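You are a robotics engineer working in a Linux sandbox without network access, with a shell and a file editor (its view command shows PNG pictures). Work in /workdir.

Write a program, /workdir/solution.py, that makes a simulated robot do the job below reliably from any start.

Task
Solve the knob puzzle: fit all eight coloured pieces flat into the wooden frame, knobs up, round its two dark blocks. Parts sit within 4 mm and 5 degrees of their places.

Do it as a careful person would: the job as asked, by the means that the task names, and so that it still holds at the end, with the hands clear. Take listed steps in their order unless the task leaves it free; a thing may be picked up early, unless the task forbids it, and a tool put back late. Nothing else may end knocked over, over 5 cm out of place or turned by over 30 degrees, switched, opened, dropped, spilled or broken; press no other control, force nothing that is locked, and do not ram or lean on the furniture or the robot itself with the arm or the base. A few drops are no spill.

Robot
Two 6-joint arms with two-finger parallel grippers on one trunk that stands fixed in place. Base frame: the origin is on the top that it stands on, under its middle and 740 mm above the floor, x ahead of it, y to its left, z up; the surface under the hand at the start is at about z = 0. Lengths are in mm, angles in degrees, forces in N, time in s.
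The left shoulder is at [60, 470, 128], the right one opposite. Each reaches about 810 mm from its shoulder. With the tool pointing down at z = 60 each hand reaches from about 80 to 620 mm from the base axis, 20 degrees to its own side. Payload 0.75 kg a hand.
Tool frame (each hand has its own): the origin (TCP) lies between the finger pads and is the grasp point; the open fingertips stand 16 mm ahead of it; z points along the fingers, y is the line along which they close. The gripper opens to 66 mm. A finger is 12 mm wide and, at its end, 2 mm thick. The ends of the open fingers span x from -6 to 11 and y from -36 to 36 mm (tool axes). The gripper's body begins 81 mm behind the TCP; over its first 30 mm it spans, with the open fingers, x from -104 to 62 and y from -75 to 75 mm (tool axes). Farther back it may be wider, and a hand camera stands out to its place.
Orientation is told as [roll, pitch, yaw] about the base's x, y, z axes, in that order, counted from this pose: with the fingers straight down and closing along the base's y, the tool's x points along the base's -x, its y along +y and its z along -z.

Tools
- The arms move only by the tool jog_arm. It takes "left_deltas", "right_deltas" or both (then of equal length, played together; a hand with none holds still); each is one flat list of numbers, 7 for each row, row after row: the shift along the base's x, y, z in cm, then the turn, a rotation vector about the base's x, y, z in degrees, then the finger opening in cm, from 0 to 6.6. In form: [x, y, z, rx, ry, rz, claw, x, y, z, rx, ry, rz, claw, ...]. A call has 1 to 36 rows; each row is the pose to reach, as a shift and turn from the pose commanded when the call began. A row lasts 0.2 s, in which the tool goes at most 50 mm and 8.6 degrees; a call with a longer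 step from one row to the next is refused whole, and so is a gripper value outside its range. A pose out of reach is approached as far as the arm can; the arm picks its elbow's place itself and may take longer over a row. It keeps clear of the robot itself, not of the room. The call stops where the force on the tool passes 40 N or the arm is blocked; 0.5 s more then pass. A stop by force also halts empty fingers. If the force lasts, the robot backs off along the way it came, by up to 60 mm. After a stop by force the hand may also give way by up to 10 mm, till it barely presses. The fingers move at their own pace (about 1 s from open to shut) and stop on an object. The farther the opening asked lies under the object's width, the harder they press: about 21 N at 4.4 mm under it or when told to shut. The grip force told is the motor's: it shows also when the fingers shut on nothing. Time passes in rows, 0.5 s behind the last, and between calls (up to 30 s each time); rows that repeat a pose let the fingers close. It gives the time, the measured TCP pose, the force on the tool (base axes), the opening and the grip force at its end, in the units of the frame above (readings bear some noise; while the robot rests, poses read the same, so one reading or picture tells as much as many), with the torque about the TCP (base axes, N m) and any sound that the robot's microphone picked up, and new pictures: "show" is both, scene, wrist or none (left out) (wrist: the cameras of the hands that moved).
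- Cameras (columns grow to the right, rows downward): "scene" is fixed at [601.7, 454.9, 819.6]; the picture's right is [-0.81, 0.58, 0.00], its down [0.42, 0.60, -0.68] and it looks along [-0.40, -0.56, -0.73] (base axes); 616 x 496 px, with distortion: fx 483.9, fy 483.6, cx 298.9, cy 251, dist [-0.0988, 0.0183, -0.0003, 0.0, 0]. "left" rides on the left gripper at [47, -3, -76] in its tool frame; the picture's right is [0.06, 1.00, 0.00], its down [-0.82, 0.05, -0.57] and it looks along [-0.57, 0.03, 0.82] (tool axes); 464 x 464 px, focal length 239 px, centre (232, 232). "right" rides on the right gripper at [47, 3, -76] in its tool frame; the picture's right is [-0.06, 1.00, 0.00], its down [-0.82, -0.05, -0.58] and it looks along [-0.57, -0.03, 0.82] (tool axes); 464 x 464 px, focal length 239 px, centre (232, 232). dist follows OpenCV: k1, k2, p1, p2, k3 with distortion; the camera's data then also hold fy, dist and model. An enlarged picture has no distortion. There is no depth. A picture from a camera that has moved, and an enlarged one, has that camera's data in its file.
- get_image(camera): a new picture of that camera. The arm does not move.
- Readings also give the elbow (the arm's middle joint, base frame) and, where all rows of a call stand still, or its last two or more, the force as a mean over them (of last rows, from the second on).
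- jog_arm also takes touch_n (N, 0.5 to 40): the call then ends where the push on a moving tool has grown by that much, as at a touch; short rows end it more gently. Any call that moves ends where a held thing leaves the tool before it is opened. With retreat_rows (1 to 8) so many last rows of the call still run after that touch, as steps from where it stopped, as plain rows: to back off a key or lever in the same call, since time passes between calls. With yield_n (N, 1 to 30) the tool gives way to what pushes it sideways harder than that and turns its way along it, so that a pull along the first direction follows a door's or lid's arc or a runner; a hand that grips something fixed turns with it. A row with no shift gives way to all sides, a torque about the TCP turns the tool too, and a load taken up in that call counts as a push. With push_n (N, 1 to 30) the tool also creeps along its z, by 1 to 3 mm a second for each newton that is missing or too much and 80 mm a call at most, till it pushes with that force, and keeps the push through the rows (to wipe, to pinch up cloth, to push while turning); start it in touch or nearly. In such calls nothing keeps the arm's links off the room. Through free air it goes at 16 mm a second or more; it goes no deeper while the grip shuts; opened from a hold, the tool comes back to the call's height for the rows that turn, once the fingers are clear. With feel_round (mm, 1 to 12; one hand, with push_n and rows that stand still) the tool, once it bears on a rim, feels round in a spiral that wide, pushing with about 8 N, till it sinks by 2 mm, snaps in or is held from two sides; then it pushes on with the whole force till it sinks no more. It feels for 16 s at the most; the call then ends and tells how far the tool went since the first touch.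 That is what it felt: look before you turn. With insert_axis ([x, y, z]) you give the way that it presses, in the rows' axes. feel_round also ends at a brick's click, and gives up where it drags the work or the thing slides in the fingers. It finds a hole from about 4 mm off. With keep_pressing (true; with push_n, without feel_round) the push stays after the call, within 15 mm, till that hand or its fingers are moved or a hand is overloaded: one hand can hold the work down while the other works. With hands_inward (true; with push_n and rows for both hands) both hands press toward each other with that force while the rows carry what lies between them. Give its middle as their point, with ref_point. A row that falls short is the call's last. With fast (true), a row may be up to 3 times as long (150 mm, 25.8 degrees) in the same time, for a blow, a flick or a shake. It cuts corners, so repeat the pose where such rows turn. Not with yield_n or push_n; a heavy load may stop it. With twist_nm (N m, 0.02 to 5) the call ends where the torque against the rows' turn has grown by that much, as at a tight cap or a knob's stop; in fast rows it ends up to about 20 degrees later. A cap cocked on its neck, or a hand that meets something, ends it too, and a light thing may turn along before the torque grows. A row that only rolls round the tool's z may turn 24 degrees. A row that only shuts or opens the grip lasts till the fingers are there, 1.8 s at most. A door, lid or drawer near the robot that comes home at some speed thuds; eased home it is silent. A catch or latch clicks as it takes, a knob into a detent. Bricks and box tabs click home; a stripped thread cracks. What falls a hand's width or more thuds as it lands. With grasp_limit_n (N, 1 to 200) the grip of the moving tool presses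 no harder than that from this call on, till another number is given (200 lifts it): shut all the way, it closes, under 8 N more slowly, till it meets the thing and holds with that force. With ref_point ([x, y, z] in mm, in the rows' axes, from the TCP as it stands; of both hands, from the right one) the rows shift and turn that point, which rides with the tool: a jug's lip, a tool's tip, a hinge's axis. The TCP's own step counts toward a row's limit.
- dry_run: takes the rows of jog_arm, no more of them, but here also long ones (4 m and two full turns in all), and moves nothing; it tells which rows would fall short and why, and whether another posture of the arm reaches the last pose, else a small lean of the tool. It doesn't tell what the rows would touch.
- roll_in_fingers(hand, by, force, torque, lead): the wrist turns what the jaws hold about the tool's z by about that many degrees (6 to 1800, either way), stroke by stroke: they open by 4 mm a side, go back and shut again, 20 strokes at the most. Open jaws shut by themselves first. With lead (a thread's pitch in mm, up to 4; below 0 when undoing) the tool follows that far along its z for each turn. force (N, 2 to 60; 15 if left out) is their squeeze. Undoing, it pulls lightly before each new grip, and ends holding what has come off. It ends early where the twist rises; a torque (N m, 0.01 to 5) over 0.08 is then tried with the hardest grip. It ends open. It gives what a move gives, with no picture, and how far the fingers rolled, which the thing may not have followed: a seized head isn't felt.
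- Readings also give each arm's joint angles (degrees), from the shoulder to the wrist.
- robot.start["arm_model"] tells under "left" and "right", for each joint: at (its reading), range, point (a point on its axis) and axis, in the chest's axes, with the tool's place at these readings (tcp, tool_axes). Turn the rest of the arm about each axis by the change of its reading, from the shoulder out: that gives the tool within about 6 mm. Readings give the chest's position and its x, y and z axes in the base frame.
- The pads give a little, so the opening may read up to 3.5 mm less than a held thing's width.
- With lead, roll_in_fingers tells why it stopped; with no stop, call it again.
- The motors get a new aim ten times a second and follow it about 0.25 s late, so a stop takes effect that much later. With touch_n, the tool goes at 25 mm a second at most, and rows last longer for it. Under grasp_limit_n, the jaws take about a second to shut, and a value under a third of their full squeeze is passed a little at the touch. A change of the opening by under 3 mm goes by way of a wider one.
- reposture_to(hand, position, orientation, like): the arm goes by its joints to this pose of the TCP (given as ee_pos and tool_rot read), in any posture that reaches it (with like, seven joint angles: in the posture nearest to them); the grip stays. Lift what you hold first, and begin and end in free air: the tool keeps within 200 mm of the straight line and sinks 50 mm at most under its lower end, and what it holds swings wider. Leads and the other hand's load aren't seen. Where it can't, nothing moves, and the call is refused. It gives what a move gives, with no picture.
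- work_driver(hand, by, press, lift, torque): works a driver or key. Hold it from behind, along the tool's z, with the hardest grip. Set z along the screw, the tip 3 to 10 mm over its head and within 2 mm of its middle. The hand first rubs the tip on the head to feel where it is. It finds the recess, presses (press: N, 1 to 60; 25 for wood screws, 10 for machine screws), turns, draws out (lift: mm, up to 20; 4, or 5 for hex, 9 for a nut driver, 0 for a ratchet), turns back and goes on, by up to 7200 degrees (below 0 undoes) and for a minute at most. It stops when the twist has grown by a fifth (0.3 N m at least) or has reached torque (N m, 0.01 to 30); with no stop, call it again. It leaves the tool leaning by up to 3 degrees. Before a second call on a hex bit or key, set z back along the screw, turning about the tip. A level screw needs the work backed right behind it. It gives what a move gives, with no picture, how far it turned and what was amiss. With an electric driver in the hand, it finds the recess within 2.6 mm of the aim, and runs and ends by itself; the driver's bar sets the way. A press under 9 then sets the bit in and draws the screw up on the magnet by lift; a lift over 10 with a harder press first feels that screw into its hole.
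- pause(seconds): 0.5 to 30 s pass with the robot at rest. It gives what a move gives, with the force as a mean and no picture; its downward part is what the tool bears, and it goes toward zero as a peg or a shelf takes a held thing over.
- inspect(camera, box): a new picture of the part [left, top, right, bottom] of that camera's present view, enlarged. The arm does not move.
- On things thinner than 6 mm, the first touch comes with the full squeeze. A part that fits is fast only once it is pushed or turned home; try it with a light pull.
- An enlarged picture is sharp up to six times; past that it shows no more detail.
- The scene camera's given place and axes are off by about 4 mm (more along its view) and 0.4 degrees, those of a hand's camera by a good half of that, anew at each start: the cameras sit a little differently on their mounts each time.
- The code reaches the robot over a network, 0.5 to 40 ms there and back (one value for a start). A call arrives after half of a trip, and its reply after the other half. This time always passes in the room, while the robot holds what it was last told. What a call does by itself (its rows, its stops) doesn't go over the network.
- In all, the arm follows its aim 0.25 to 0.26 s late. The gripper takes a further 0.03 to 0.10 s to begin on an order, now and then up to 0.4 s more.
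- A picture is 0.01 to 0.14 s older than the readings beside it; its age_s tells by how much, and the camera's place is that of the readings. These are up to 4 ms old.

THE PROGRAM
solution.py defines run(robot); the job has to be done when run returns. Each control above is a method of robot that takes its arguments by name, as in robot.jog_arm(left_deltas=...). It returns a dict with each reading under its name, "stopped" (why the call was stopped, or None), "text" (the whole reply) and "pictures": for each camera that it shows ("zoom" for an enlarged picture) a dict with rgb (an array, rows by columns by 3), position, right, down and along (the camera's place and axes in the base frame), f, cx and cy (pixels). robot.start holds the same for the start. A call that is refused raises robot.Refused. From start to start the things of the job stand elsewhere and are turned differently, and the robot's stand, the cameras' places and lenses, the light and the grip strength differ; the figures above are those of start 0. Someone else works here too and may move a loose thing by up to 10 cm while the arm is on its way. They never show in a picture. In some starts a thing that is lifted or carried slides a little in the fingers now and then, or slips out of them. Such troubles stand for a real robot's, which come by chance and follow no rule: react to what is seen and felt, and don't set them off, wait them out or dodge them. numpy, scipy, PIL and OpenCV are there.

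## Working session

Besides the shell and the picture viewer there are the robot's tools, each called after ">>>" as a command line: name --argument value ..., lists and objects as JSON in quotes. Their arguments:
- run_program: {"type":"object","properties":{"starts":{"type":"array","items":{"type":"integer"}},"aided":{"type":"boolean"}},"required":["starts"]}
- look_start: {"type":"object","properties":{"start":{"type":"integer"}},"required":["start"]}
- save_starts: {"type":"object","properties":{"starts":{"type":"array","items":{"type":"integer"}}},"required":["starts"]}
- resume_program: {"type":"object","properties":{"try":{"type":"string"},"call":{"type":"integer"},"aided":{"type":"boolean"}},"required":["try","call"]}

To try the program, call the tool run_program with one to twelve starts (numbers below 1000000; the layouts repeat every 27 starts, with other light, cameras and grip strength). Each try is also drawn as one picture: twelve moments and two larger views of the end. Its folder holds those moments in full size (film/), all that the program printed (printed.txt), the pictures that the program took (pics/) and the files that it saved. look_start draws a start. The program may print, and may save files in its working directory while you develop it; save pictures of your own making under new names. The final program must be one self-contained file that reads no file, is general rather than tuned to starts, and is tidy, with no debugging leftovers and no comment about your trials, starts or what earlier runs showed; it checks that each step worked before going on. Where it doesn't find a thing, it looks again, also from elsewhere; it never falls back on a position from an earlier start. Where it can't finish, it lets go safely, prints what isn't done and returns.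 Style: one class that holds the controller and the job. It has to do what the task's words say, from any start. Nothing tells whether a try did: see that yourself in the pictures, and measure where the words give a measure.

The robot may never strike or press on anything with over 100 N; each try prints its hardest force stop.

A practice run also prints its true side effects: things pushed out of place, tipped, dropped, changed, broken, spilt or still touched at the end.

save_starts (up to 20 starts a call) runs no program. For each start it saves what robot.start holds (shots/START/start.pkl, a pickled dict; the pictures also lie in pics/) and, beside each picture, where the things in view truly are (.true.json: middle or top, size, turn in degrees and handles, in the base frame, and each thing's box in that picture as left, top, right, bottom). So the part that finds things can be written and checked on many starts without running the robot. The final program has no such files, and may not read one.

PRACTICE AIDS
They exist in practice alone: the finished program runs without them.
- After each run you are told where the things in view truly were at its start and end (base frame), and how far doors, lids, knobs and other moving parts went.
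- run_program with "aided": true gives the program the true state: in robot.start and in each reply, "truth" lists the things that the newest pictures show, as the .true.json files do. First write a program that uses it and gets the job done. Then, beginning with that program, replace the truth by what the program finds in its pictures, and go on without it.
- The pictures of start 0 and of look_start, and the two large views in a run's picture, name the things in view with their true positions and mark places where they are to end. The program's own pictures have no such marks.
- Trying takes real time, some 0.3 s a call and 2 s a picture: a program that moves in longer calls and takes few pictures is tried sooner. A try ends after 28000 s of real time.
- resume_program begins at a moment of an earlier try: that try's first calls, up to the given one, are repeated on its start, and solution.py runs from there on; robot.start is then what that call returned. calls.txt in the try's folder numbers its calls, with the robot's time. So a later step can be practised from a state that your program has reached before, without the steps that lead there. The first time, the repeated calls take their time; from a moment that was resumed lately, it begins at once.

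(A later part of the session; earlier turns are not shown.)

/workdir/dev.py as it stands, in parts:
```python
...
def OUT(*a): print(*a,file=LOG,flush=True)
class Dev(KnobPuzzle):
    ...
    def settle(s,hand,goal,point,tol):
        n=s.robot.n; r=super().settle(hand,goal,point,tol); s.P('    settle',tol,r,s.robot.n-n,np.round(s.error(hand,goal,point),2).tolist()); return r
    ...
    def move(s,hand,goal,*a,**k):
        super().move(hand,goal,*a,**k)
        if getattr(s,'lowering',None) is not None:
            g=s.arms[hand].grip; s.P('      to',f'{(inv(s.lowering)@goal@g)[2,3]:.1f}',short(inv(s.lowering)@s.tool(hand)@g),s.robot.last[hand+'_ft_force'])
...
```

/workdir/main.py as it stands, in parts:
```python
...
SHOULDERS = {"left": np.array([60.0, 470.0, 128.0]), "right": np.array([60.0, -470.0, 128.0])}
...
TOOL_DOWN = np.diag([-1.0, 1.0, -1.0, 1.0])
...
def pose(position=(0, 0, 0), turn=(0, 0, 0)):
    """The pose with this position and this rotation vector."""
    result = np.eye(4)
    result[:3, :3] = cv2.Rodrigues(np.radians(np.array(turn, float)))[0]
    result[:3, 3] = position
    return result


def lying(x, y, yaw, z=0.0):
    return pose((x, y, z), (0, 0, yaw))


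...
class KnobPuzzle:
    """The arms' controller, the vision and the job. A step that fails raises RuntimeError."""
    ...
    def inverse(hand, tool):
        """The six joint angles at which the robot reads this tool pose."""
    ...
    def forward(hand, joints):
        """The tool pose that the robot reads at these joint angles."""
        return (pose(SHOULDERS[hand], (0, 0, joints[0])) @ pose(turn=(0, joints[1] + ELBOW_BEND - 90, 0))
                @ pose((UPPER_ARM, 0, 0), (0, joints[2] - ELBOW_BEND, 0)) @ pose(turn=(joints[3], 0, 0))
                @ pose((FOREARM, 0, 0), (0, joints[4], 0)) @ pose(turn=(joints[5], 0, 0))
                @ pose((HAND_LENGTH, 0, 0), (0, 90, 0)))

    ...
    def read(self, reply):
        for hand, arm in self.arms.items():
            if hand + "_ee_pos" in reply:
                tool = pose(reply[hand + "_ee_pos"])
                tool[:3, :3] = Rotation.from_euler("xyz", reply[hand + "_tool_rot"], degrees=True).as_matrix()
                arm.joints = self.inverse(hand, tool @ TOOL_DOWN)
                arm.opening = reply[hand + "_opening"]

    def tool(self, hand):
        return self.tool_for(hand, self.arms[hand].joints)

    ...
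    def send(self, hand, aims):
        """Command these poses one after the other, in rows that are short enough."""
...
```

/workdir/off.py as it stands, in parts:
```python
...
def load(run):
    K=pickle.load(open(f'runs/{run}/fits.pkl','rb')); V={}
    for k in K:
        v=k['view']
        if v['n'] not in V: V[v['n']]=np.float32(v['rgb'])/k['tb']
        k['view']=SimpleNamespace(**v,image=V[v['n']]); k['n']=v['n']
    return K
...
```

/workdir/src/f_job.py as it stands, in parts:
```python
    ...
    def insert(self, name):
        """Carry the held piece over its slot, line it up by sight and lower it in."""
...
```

```bash
cd /workdir
cat > probe_motion.py <<'E'
from dev import *
def run(robot):
    k=KnobPuzzle(robot); h='right'; a=k.arms[h]
    k.move('left',pose((260,400,240))@TOOL_DOWN,30)
    g=lying(460,-470,30,110)@TOOL_DOWN
    k.move(h,g,28); k.settle(h,g,(0,0,0),.5)
    q=k.inverse(h,a.aim)
    def st(j,d,n,rows=1,ax=0,tag=''):
        p0=k.tool(h)[:3,3]; out=[]
        for i in range(n):
            aims=[]
            for r in range(rows): q[j]+=d/rows; aims.append(k.forward(h,q))
            k.send(h,aims); out.append(k.tool(h)[:3,3]-p0)
        out=np.array(out)
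        OUT(f'J{j} d{d} rows{rows}',*[f'\n   {"xyz"[c]} {out[:,c]}' for c in ((0,1,2) if j in(1,5) else (0,1))])
    st(4,0,6); st(4,.01,14); st(4,.05,14); st(4,-.05,14); st(4,.1,10,6); st(4,-.1,10,6); st(4,.02,10,1)
    st(5,.2,10); st(3,.05,14); st(1,.1,18); st(1,.2,10,5)
    for i in range(3):
        p0=k.tool(h)[:3,3]; k.read(robot.pause(seconds=3)); OUT('pause',k.tool(h)[:3,3]-p0)
E
cat > solution.py <<'E'
import sys; sys.path.insert(0,'/workdir')
from probe_motion import run
E
```

```text
(no output)
```

>>> run_program --starts '[1]' --aided true

```text
start 1: the program ran to its end; ended at 146 s after 140 calls; force stops 0; side effects: none; picture: runs/016_start1/film.png
truly, at the start (base frame, mm): wooden puzzle frame middle [191.0, -211.0, 9.0], turned 90.0 degrees; red puzzle piece middle [475.0, -17.0, 16.0], turned 68.0 degrees; blue puzzle piece middle [420.0, -450.0, 16.0], turned 63.0 degrees; yellow puzzle piece middle [516.0, -262.0, 16.0], turned -87.0 degrees; green puzzle piece middle [403.0, -113.0, 16.0], turned 1.0 degrees; orange puzzle piece middle [338.0, -244.0, 16.0], turned 158.0 degrees; pink puzzle piece middle [546.0, -138.0, 16.0], turned 108.0 degrees; purple puzzle piece middle [242.0, -506.0, 16.0], turned -26.0 degrees; white puzzle piece middle [251.0, 107.0, 16.0], turned -164.0 degrees; control board leaflet middle [614.0, 490.0, 133.0], turned -90.0 degrees; red fuse middle [361.0, 303.0, 19.0], turned -90.0 degrees; green terminal block middle [413.0, 297.0, 20.0], turned -90.0 degrees; purple stepper driver middle [415.0, 649.0, 12.0], turned -180.0 degrees; blue fuse middle [361.0, 275.0, 19.0], turned -90.0 degrees; green terminal block middle [413.0, 255.0, 20.0], turned -90.0 degrees; black relay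 middle [335.0, 680.0, 18.0], turned -96.0 degrees
truly, at the end (base frame, mm): wooden puzzle frame middle [191.0, -211.0, 9.0], turned 90.0 degrees; red puzzle piece middle [475.0, -17.0, 16.0], turned 68.0 degrees; blue puzzle piece middle [420.0, -450.0, 16.0], turned 63.0 degrees; yellow puzzle piece middle [516.0, -262.0, 16.0], turned -87.0 degrees; green puzzle piece middle [403.0, -113.0, 16.0], turned 1.0 degrees; orange puzzle piece middle [338.0, -244.0, 16.0], turned 158.0 degrees; pink puzzle piece middle [546.0, -138.0, 16.0], turned 108.0 degrees; purple puzzle piece middle [242.0, -506.0, 16.0], turned -26.0 degrees; white puzzle piece middle [251.0, 107.0, 16.0], turned -164.0 degrees; red fuse middle [361.0, 303.0, 19.0], turned -90.0 degrees; blue fuse middle [361.0, 275.0, 19.0], turned -90.0 degrees; green terminal block middle [413.0, 297.0, 20.0], turned -90.0 degrees; yellow fuse middle [361.0, 247.0, 19.0], turned -90.0 degrees; brown capacitor middle [361.0, 211.0, 29.0], turned -90.0 degrees; pink parts holder middle [385.0, 255.0, 8.0], turned -90.0 degrees; green terminal block middle [413.0, 255.0, 20.0], turned -90.0 degrees
```

```bash
cd /workdir && d=$(ls -d runs/*_start1 | tail -1) && cat $d/dev.txt
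```

```text
J4 d0 rows1 
   x [0.1 0.1 0.1 0.1 0.1 0. ] 
   y [0.4 0.4 0.4 0.4 0.4 0.4]
J4 d0.01 rows1 
   x [ 0.   0.   0.  -0.  -0.  -0.  -0.1 -0.1 -0.1 -0.1  0.  -0.   0.1  0.1] 
   y [0. 0. 0. 0. 0. 0. 0. 0. 0. 0. 0. 0. 0. 0.]
J4 d0.05 rows1 
   x [ 0.   0.  -0.4 -1.3 -1.2 -1.2 -0.9 -1.  -1.  -1.  -1.  -0.9 -1.2 -1.8] 
   y [ 0.   0.   0.  -0.5 -0.4 -0.4 -0.4 -0.4 -0.4 -0.4 -0.4 -0.4  0.  -0.2]
J4 d-0.05 rows1 
   x [ 0.  -0.7 -0.7 -0.6 -0.6 -0.5  0.1  0.1  0.2  0.3  0.7  0.7  1.2  1.4] 
   y [0.  0.1 0.1 0.1 0.2 0.2 0.8 0.8 0.8 0.8 0.  0.  0.3 0.3]
J4 d0.1 rows6 
   x [ 0.2  0.3  0.3 -0.7 -0.3 -0.1 -0.3 -0.2 -0.4 -2.9] 
   y [ 0.   0.   0.  -0.3 -0.3 -0.2 -0.1 -0.1 -0.1 -0.2]
J4 d-0.1 rows6 
   x [1.1 1.2 1.  2.  2.2 3.8 3.7 3.7 3.7 3.5] 
   y [ 0.5  0.5  0.4 -0.1 -0.1  0.3  0.2  0.2  0.2  0.2]
J4 d0.02 rows1 
   x [0.  0.  0.1 0.1 0.1 0.1 0.1 0.1 0.1 0.1] 
   y [ 0.   0.  -0.1 -0.1 -0.1 -0.1 -0.1 -0.1 -0.1 -0.1]
J5 d0.2 rows1 
   x [0.  1.1 1.1 1.3 1.2 0.1 0.1 0.2 0.2 0.2] 
   y [-0.1 -0.8 -0.9 -0.2 -0.2 -0.4 -0.4 -0.4  0.2  0.2] 
   z [ 0.  -0.  -0.1  0.  -0.1 -0.3 -0.3 -0.3 -0.3 -0.3]
J3 d0.05 rows1 
   x [-0.1 -0.1 -0.1 -0.5 -0.5 -0.5 -0.6 -0.6 -0.5 -0.5 -0.6 -0.5 -0.5 -0.5] 
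   y [0.  0.  0.  1.  1.  1.  1.  1.  1.  1.  1.1 1.1 1.1 1.2]
J1 d0.1 rows1 
   x [ 0.2  0.2  0.7  1.1  0.   0.3  0.8  0.1  0.4  0.6  0.2  0.2  0.   0.1  0.3 -0.5 -0.3  0.1] 
   y [ 0.   0.  -0.1  0.   1.   0.7  0.8  0.9  1.1  1.1  0.8  0.8  1.2  1.2  0.9  0.8  0.8  1. ] 
   z [-0.  -0.  -0.  -0.1 -0.4 -0.9 -1.  -2.  -2.5 -2.6 -4.1 -4.2 -6.5 -6.6 -7.  -9.1 -9.6 -9.8]
J1 d0.2 rows5 
   x [-0.6  0.  -0.6  0.1 -0.6 -0.9 -0.4 -1.  -1.6 -1. ] 
   y [ 0.2 -0.1 -0.1  0.2  0.   0.2  0.3  0.2  0.3  0.2] 
   z [ -2.2  -2.5  -5.   -5.   -6.6  -8.3  -8.6 -10.2 -12.  -13.3]
pause [-0.1  0.  -0.4]
pause [-0.   0.  -0.6]
pause [-0.1  0.  -0.3]
```

```bash
cd /workdir && cat > t9.py <<'E'
import pickle,sys
from main import *
np.set_printoptions(suppress=True,linewidth=200,precision=2)
for run in sys.argv[1:]:
    L=[l for l in pickle.load(open(f'runs/{run}/log.pkl','rb')) if l['tag']!='park']
    for j in range(6):
        S=[l for l in L if abs(l['way'][j])==1 and abs(l['goal'][j]-l['q0'][j])>.15 and abs(l['q'][j]-l['q0'][j])>.1]
        st=np.array([(norm((KnobPuzzle.forward('right',l['goal'])[:3,3]-SHOULDERS['right'])[:2])-400)/170 for l in S]); w=np.array([l['way'][j] for l in S])
        y=np.array([l['lead'][j]+l['goal'][j]-l['q'][j] for l in S]); q7=np.radians([l['goal'][5] for l in S])
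        A=np.c_[np.ones(len(S)),st,w,w*st,np.cos(q7),np.sin(q7)]; c=np.linalg.lstsq(A,y,rcond=None)[0]
        print(run,j,len(S),'c,c*st,w,w*st,cos,sin',c,'rms',(y-A@c).std().round(2))
E
python3 t9.py 012_start1 012_start18
```

```text
012_start1 0 33 c,c*st,w,w*st,cos,sin [-0.06  0.06  0.24  0.01 -0.07 -0.04] rms 0.12
012_start1 1 70 c,c*st,w,w*st,cos,sin [-0.54 -0.74  0.6   0.25  0.02 -0.03] rms 0.11
012_start1 2 87 c,c*st,w,w*st,cos,sin [ 0.08  0.08  0.32 -0.09  0.04  0.05] rms 0.21
012_start1 3 50 c,c*st,w,w*st,cos,sin [-0.01  0.02  0.1   0.01  0.05  0.01] rms 0.11
012_start1 4 150 c,c*st,w,w*st,cos,sin [-1.05  0.2   0.14  0.06  0.01 -0.13] rms 0.2
012_start1 5 51 c,c*st,w,w*st,cos,sin [ 0.13 -0.01  0.33 -0.05 -0.02 -0.04] rms 0.14
012_start18 0 32 c,c*st,w,w*st,cos,sin [-0.    0.02  0.32 -0.    0.02  0.07] rms 0.1
012_start18 1 75 c,c*st,w,w*st,cos,sin [-0.92 -0.75  0.63  0.31 -0.17  0.04] rms 0.16
012_start18 2 88 c,c*st,w,w*st,cos,sin [ 0.29  0.27  0.28 -0.19  0.25 -0.08] rms 0.28
012_start18 3 48 c,c*st,w,w*st,cos,sin [-0.01 -0.01  0.07 -0.    0.   -0.1 ] rms 0.1
012_start18 4 149 c,c*st,w,w*st,cos,sin [-0.85 -0.05  0.12 -0.04 -0.21  0.05] rms 0.22
012_start18 5 65 c,c*st,w,w*st,cos,sin [ 0.11 -0.01  0.19 -0.02  0.03  0.1 ] rms 0.13
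```

```bash
cd /workdir; ls; wc -l src/*.py; cat build.sh
```

```text
__pycache__
build.sh
col.py
dev.py
ed.py
kin.py
main.py
mont.py
off.py
pics
plot.py
probe_cap.py
probe_motion.py
puz.py
rect.py
runs
shots
solution.py
src
start0
survey.py
t1.py
t2.py
t3.py
t4.py
t5.py
t6.py
t7.py
t8.py
t9.py
vis.py
walls.py
xlib.py
  106 src/a_head.py
   71 src/b_models.py
  169 src/c_arm.py
  273 src/d_vision.py
  138 src/e_plan.py
  225 src/f_job.py
  982 total
cd /workdir && cat src/a_head.py src/b_models.py src/c_arm.py src/d_vision.py src/e_plan.py src/f_job.py > main.py && python3 -c "import main"
```

```bash
cd /workdir; cat src/a_head.py src/b_models.py src/c_arm.py
```

```text
"""Fit the eight pieces of a knob puzzle into their wooden frame.

Lengths are in mm, angles in degrees, and poses are 4 x 4 matrices in the base frame.
A piece's origin lies in its underside below the knob, the frame's in the middle of its underside.
"""
import itertools
from types import SimpleNamespace

import cv2
import numpy as np
from numpy.linalg import inv, norm
from scipy.spatial.transform import Rotation

# The only tiling of the frame, seen from above. Capitals mark the cells that carry a knob.
TILING = """
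    purple orange ORANGE orange blue   yellow yellow
    PURPLE purple orange blue   blue   YELLOW yellow
    purple white  orange BLUE   pink   pink   yellow
    purple WHITE  white  blue   block  PINK   pink
    green  block  white  white  red    pink   red
    green  green  GREEN  green  red    RED    red
"""
PIECES = ("red", "pink", "yellow", "blue", "orange", "purple", "white", "green")
CELL = 20.0
PIECE_HALF, PIECE_TOP, BEVEL = 9.5, 12.0, 1.5
KNOB_RADIUS, KNOB_TOP = 6.5, 32.0
FRAME_OUTER, FRAME_INNER = (85.7, 75.7), (70.6, 60.6)
FRAME_FLOOR, FRAME_TOP, BLOCK_HALF = 10.0, 18.0, 9.6

# Hue, hue tolerance, least and greatest saturation, with the table's colour taken as grey.
TINTS = {
    "red": (2.4, 9, 0.45, 2), "orange": (20, 6, 0.63, 2), "yellow": (43, 7, 0.6, 2),
    "green": (123, 35, 0.22, 2), "blue": (214, 25, 0.25, 2), "purple": (276, 25, 0.22, 2),
    "pink": (343, 10, 0.35, 2), "frame": (29.5, 8, 0.28, 0.66),
}

SHOULDERS = {"left": np.array([60.0, 470.0, 128.0]), "right": np.array([60.0, -470.0, 128.0])}
UPPER_ARM, FOREARM, HAND_LENGTH, ELBOW_BEND = 305.9, 300.0, 200.0, 11.2
JOINT_LOW = np.array([-110, -95, 10, -100, 12, -170])
JOINT_HIGH = np.array([110, 66, 172, 100, 122, 170])
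TOOL_DOWN = np.diag([-1.0, 1.0, -1.0, 1.0])
PAD_X, TIP_Z, TIP_CORNER = 3.0, 16.0, (7.9, 0.5)
WIDE, NARROW, SHUT = 6.6, 3.2, 0.0

# Outermost points of the gripper's body and of its two cameras, in tool axes.
HAND_POINTS = np.array([(x, side * y, z) for side in (-1, 1) for x, y, z in (
    (18, 75, -80), (-18, 75, -80), (18, 75, -104), (-18, 75, -104), (56, 15, -66), (64, 15, -85),
    (-60, 20, -110), (-100, 26, -96), (-118, 26, -120), (-100, 26, -145), (40, 35, -200), (-40, 35, -200))])

HAND_ZOOM = (82, 0, 382, 300)

# Heights of a piece's underside over the table and over the frame's floor, and of the empty tool.
CARRY_HEIGHT, APPROACH, HOVER, TRAVEL_HEIGHT = 56.0, 48.0, 14.5, 105.0
PARKING = {"left": (250.0, 380.0, 240.0), "right": (300.0, -400.0, 260.0)}
LOOKOUTS = (("right", 330, -380), ("right", 250, -130), ("right", 450, -200), ("right", 250, -450), ("left", 260, 90))


def pose(position=(0, 0, 0), turn=(0, 0, 0)):
    """The pose with this position and this rotation vector."""
    result = np.eye(4)
    result[:3, :3] = cv2.Rodrigues(np.radians(np.array(turn, float)))[0]
    result[:3, 3] = position
    return result


def lying(x, y, yaw, z=0.0):
    return pose((x, y, z), (0, 0, yaw))


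def raised(place, height):
    return pose((0, 0, height)) @ place


def turned(place, turn, about):
    """The pose after a turn about a point, both in the base frame."""
    return pose(about, turn) @ pose(-np.asarray(about, float)) @ place


def apply(place, points):
    return np.asarray(points, float) @ place[:3, :3].T + place[:3, 3]


def turn_of(place):
    return Rotation.from_matrix(place[:3, :3]).as_rotvec(degrees=True)


def yaw_of(place):
    return np.degrees(np.arctan2(place[1, 0] - place[0, 1], place[0, 0] + place[1, 1]))


def tilt_of(place):
    return np.degrees(np.arccos(np.clip(place[2, 2], -1, 1)))


def levelled(place):
    return lying(*place[:2, 3], yaw_of(place), place[2, 3])


def wrap(angle):
    return (angle + 180) % 360 - 180


def ramp(value):
    """A soft step from 0 to 1 round zero."""
    return np.clip(value + 0.5, 0, 1)


class KnobPuzzle:
    """The arms' controller, the vision and the job. A step that fails raises RuntimeError."""

    def __init__(self, robot):
        self.robot = robot
        self.arms = {hand: self.new_arm(hand) for hand in SHOULDERS}
        self.read(robot.start)
        for hand, arm in self.arms.items():
            arm.aim = pose(robot.start[hand + "_ee_pos"]) @ TOOL_DOWN
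        self.models = {name: self.piece_model(name) for name in PIECES}
        self.models["frame"] = self.frame_model()
        self.table_colours = {}
        self.walls = {}
        self.extent = np.array([480.0, 570.0])
        self.table_height = 0.0
        self.setbacks = []
        self.places = {}
        self.seated = {}

    # ------------------------------------------------------------------ shapes

    @staticmethod
    def cells_of(word):
        """The middles, in the frame, of the tiling's cells that bear this word."""
        rows = [row.split() for row in TILING.strip().splitlines()]
        return [(CELL * (i - 3), CELL * (2.5 - j))
                for j, row in enumerate(rows) for i, entry in enumerate(row) if entry == word]

    @staticmethod
    def rectangle(middle, half, margin):
        """Points along the sides of a rectangle, short of its corners, and their outward normals."""
        points, normals = [], []
        for axis, sign in itertools.product((0, 1), (-1, 1)):
            normal, length = sign * np.eye(2)[axis], half[1 - axis] - margin
            for along in np.linspace(-length, length, int(length) + 1):
                points.append(middle + half[axis] * normal + along * np.eye(2)[1 - axis])
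                normals.append(normal)
        return np.array(points), np.array(normals)

    def piece_model(self, name):
        """A piece as cells, as boxes that block the view, and as edges with their side's profile."""
        knob = self.cells_of(name.upper())[0]
        cells = np.array([knob] + self.cells_of(name)) - knob
        points, normals = [], []
        for cell in cells:
            point, normal = self.rectangle(cell, (PIECE_HALF, PIECE_HALF), 2.0)
            outer = norm((cell + CELL * normal)[:, None] - cells, axis=2).min(1) > 1
            points.append(point[outer])
            normals.append(normal[outer])
        boxes = [[(*(np.minimum(a, b) - PIECE_HALF), 0), (*(np.maximum(a, b) + PIECE_HALF), PIECE_TOP - BEVEL / 2)]
                 for a, b in itertools.combinations(cells, 2) if norm(a - b) < CELL + 1]
        profile = np.array([(0, 0), (0, PIECE_TOP - BEVEL), (-BEVEL, PIECE_TOP)])
        return SimpleNamespace(
            cells=cells, boxes=np.array(boxes), knob=True, top=PIECE_TOP, slot=pose((*knob, FRAME_FLOOR)),
            middle=(cells.min(0) + cells.max(0)) / 2, radius=45.0,
            edges=[(name, np.vstack(points), np.vstack(normals), profile)])

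    def frame_model(self):
        (ox, oy), (ix, iy), top = FRAME_OUTER, FRAME_INNER, FRAME_TOP - BEVEL / 2
        boxes = [[(-ox, -oy, 0), (-ix, oy, top)], [(ix, -oy, 0), (ox, oy, top)],
                 [(-ox, -oy, 0), (ox, -iy, top)], [(-ox, iy, 0), (ox, oy, top)]]
        edges = [("frame", *self.rectangle(np.zeros(2), FRAME_OUTER, 9),
                  np.array([(0, 0), (0, FRAME_TOP - 0.6), (-0.6, FRAME_TOP)]))]
        for cell in np.array(self.cells_of("block")):
            boxes.append([(*(cell - BLOCK_HALF), FRAME_FLOOR), (*(cell + BLOCK_HALF), top)])
            edges.append(("block", *self.rectangle(cell, (BLOCK_HALF, BLOCK_HALF), 2.5),
                          np.array([(0, FRAME_FLOOR), (0, FRAME_TOP - BEVEL), (-BEVEL, FRAME_TOP)])))
        return SimpleNamespace(boxes=np.array(boxes), knob=False, top=FRAME_TOP, edges=edges,
                               middle=np.zeros(2), radius=112.0)

    # ------------------------------------------------------------------ arms

    @staticmethod
    def new_arm(hand):
        """An arm's state: lean and spin correct its readings, bias and drag its friction model."""
        side = 1 if hand == "right" else -1
        mount = pose((47, 2.8 * side, -76))
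        mount[:3, :3] = Rotation.from_matrix(
            [[-0.06 * side, -0.817, -0.574], [0.998, -0.049 * side, -0.034 * side], [0, -0.575, 0.818]]).as_matrix()
        return SimpleNamespace(mount=mount, mount_known=False, lean=np.zeros(3), spin=0.0, tilt_doubt=3.0,
                               bias=np.zeros(6), drag=np.zeros(6), claw=WIDE, held=None, grip=None)

    @staticmethod
    def inverse(hand, tool):
        """The six joint angles at which the robot reads this tool pose."""
        x, y, z = tool[:3, 3] - HAND_LENGTH * tool[:3, 2] - SHOULDERS[hand]
        azimuth, out, span = np.arctan2(y, x), np.hypot(x, y), norm((x, y, z))
        upper = np.arctan2(z, out) + np.arccos(
            np.clip((UPPER_ARM ** 2 + span ** 2 - FOREARM ** 2) / (2 * UPPER_ARM * span), -1, 1))
        fore = np.arctan2(z - UPPER_ARM * np.sin(upper), out - UPPER_ARM * np.cos(upper))
        forearm = pose(turn=(0, 0, np.degrees(azimuth))) @ pose(turn=(0, -np.degrees(fore), 0))
        wrist = (forearm.T @ tool @ pose(turn=(0, -90, 0)))[:3, :3]
        angles = np.degrees([azimuth, np.pi / 2 - upper, upper - fore, np.arctan2(wrist[1, 0], -wrist[2, 0]),
                             np.arccos(np.clip(wrist[0, 0], -1, 1)), np.arctan2(wrist[0, 1], wrist[0, 2])])
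        return angles + (0, -ELBOW_BEND, ELBOW_BEND, 0, 0, 0)

    @staticmethod
    def forward(hand, joints):
        """The tool pose that the robot reads at these joint angles."""
        return (pose(SHOULDERS[hand], (0, 0, joints[0])) @ pose(turn=(0, joints[1] + ELBOW_BEND - 90, 0))
                @ pose((UPPER_ARM, 0, 0), (0, joints[2] - ELBOW_BEND, 0)) @ pose(turn=(joints[3], 0, 0))
                @ pose((FOREARM, 0, 0), (0, joints[4], 0)) @ pose(turn=(joints[5], 0, 0))
                @ pose((HAND_LENGTH, 0, 0), (0, 90, 0)))

    @staticmethod
    def heading(hand, position):
        """The direction from an arm's shoulder to a position."""
        return np.degrees(np.arctan2(*(position - SHOULDERS[hand])[1::-1]))

    def tool_for(self, hand, joints):
        """The tool's true pose at these joint angles: the wrist leans and spins against its readings."""
        arm, tool = self.arms[hand], self.forward(hand, joints)
        lean = apply(lying(0, 0, self.heading(hand, tool[:3, 3])), arm.lean)
        return turned(tool, lean, tool[:3, 3]) @ lying(0, 0, arm.spin)

    def joints_for(self, hand, tool):
        arm = self.arms[hand]
        lean = apply(lying(0, 0, self.heading(hand, tool[:3, 3])), arm.lean)
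        return self.inverse(hand, turned(tool, -lean, tool[:3, 3]) @ lying(0, 0, -arm.spin))

    def read(self, reply):
        for hand, arm in self.arms.items():
            if hand + "_ee_pos" in reply:
                tool = pose(reply[hand + "_ee_pos"])
                tool[:3, :3] = Rotation.from_euler("xyz", reply[hand + "_tool_rot"], degrees=True).as_matrix()
                arm.joints = self.inverse(hand, tool @ TOOL_DOWN)
                arm.opening = reply[hand + "_opening"]

    def tool(self, hand):
        return self.tool_for(hand, self.arms[hand].joints)

    def rows(self, hand, aims):
        """Commanded poses as the flat list that jog_arm takes."""
        arm, rows, last = self.arms[hand], [], np.zeros(3)
        for aim in aims:
            turn = turn_of(aim @ inv(arm.aim))
            last = min(turn, turn * (1 - 360 / max(norm(turn), 1e-9)) if norm(last) > 90 else turn,
                       key=lambda option: norm(option - last))
            rows += [*(aim - arm.aim)[:3, 3] / 10, *last, arm.claw]
        return [float(value) for value in rows]

    def send(self, hand, aims):
        """Command these poses one after the other, in rows that are short enough."""
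        arm, steps = self.arms[hand], []
        for start, end in zip([arm.aim] + aims, aims):
            shift, turn = (end - start)[:3, 3], turn_of(end @ inv(start))
            count = int(max(norm(shift) / 48, norm(turn) / 8.4)) + 1
            steps += [pose(shift * part) @ turned(start, turn * part, start[:3, 3])
                      for part in np.arange(1, count + 1) / count]
        while steps:
            count = 1
            while count < min(len(steps), 36) and norm(turn_of(steps[count] @ inv(arm.aim))) < 165:
                count += 1
            reply = self.robot.jog_arm(**{hand + "_deltas": self.rows(hand, steps[:count])})
            self.read(reply)
            arm.aim, steps = steps[count - 1], steps[count:]
            if reply["stopped"]:
                arm.aim = self.forward(hand, arm.joints + self.lead(hand, arm.joints, 0))
                raise RuntimeError(f"the {hand} arm was stopped: {reply['stopped']}")

    def lead(self, hand, joints, way):
        """How far the command must lead the joints to move them one way (1, -1) or to hold them (0)."""
        arm = self.arms[hand]
        stretch = (norm((self.forward(hand, joints)[:3, 3] - SHOULDERS[hand])[:2]) - 230) / 340
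        sag = np.array([0, -1.25 * stretch, 0, 0, -0.9, 0])
        friction = np.array([0.25, 0.35 + 0.45 * stretch, 0.45, 0.17, 0.2, 0.27])
        return sag + arm.bias + way * friction * (1 + arm.drag)

    def follow(self, hand, path, learn=True):
        """Lead the joints along a path against their friction, and learn from where they stop."""
        arm = self.arms[hand]
        ways = np.clip(np.diff(np.vstack([arm.joints, path]), axis=0) * len(path) / 0.05, -1, 1)
        aims = [self.forward(hand, joints + self.lead(hand, joints, way)) for joints, way in zip(path, ways)]
        goal, way = path[-1], ways[-1]
        rest = self.lead(hand, goal, 0)
        self.send(hand, aims + aims[-1:] * 2 + [self.forward(hand, goal + rest)])
        if learn:
            miss = np.clip(goal - arm.joints, -1, 1)
            friction = (self.lead(hand, goal, 1) - rest) / (1 + arm.drag)
            arm.bias += 0.5 * miss
            arm.drag = np.clip(arm.drag + 0.3 * miss * way / friction, -0.7, 1.5)

    def set_claw(self, hand, claw):
        arm = self.arms[hand]
        arm.claw = claw
        self.send(hand, [arm.aim] * 2)

    def leg(self, hand, start, end, step, arc=False):
        """Poses from start to end, straight or round the shoulder, turning as the wrist's range allows."""
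        first, last = self.joints_for(hand, start), self.joints_for(hand, end)
        spin = (last - first) @ (1, 0, 0, 0, 0, -1)
        spin += wrap(yaw_of(end @ inv(start)) - spin)
        swing = turn_of(pose(turn=(0, 0, -spin)) @ end @ inv(start))
        shift = (end - start)[:3, 3]
        count = int(1.5 * max(norm(shift) / step, np.hypot(spin, norm(swing)) / 7)) + 1
        a, b = (complex(*(place[:3, 3] - SHOULDERS[hand])[:2]) for place in (start, end))
        poses = []
        for part in (1 - np.cos(np.pi * np.arange(1, count + 1) / count)) / 2:
            place = pose(turn=(0, 0, spin * part)) @ pose(turn=swing * part) @ start
            place[:3, 3] = start[:3, 3] + shift * part
            if arc:
                point = a * (b / a) ** part
                place[:2, 3] = SHOULDERS[hand][:2] + (point.real, point.imag)
            poses.append(place)
        return poses

    def move(self, hand, goal, step=12.0, learn=True):
        """Go straight to a pose."""
        self.follow(hand, [self.joints_for(hand, place) for place in self.leg(hand, self.tool(hand), goal, step)], learn)

    def error(self, hand, goal, point):
        """The shift of a point of the tool, and the turn, that are missing to the goal."""
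        tool = self.tool(hand)
        return np.r_[apply(goal, point) - apply(tool, point), turn_of(goal @ inv(tool))]

    def trim(self, hand, goal, point, learn=True):
        """Correct a small error in plan with the wrist alone, whose joints stick least. False if too large."""
        joints = self.arms[hand].joints
        nudged = [self.tool_for(hand, joints + change) for change in np.eye(6)[3:]]
        effect = np.array([self.error(hand, place, point) for place in nudged]).T
        error = self.error(hand, goal, point)
        change = np.linalg.solve(effect[[0, 1, 5]], error[[0, 1, 5]])
        left = error - effect @ change
        if abs(left[2]) > 1.5 or norm(left[3:5]) > 1.0:
            return False
        self.follow(hand, [joints + np.r_[0, 0, 0, change]], learn)
        return True

    def settle(self, hand, goal, point, tolerance):
        """Bring a point of the tool to within the tolerance of its goal, in plan and in yaw."""
        for _ in range(10):
            error = self.error(hand, goal, point)
            if (norm(error[:2]) < tolerance and abs(error[5]) < tolerance
                    and abs(error[2]) < 1 + tolerance and norm(error[3:5]) < 1 + tolerance):
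                return True
            if not self.trim(hand, goal, point):
                self.move(hand, goal)
        return False
```

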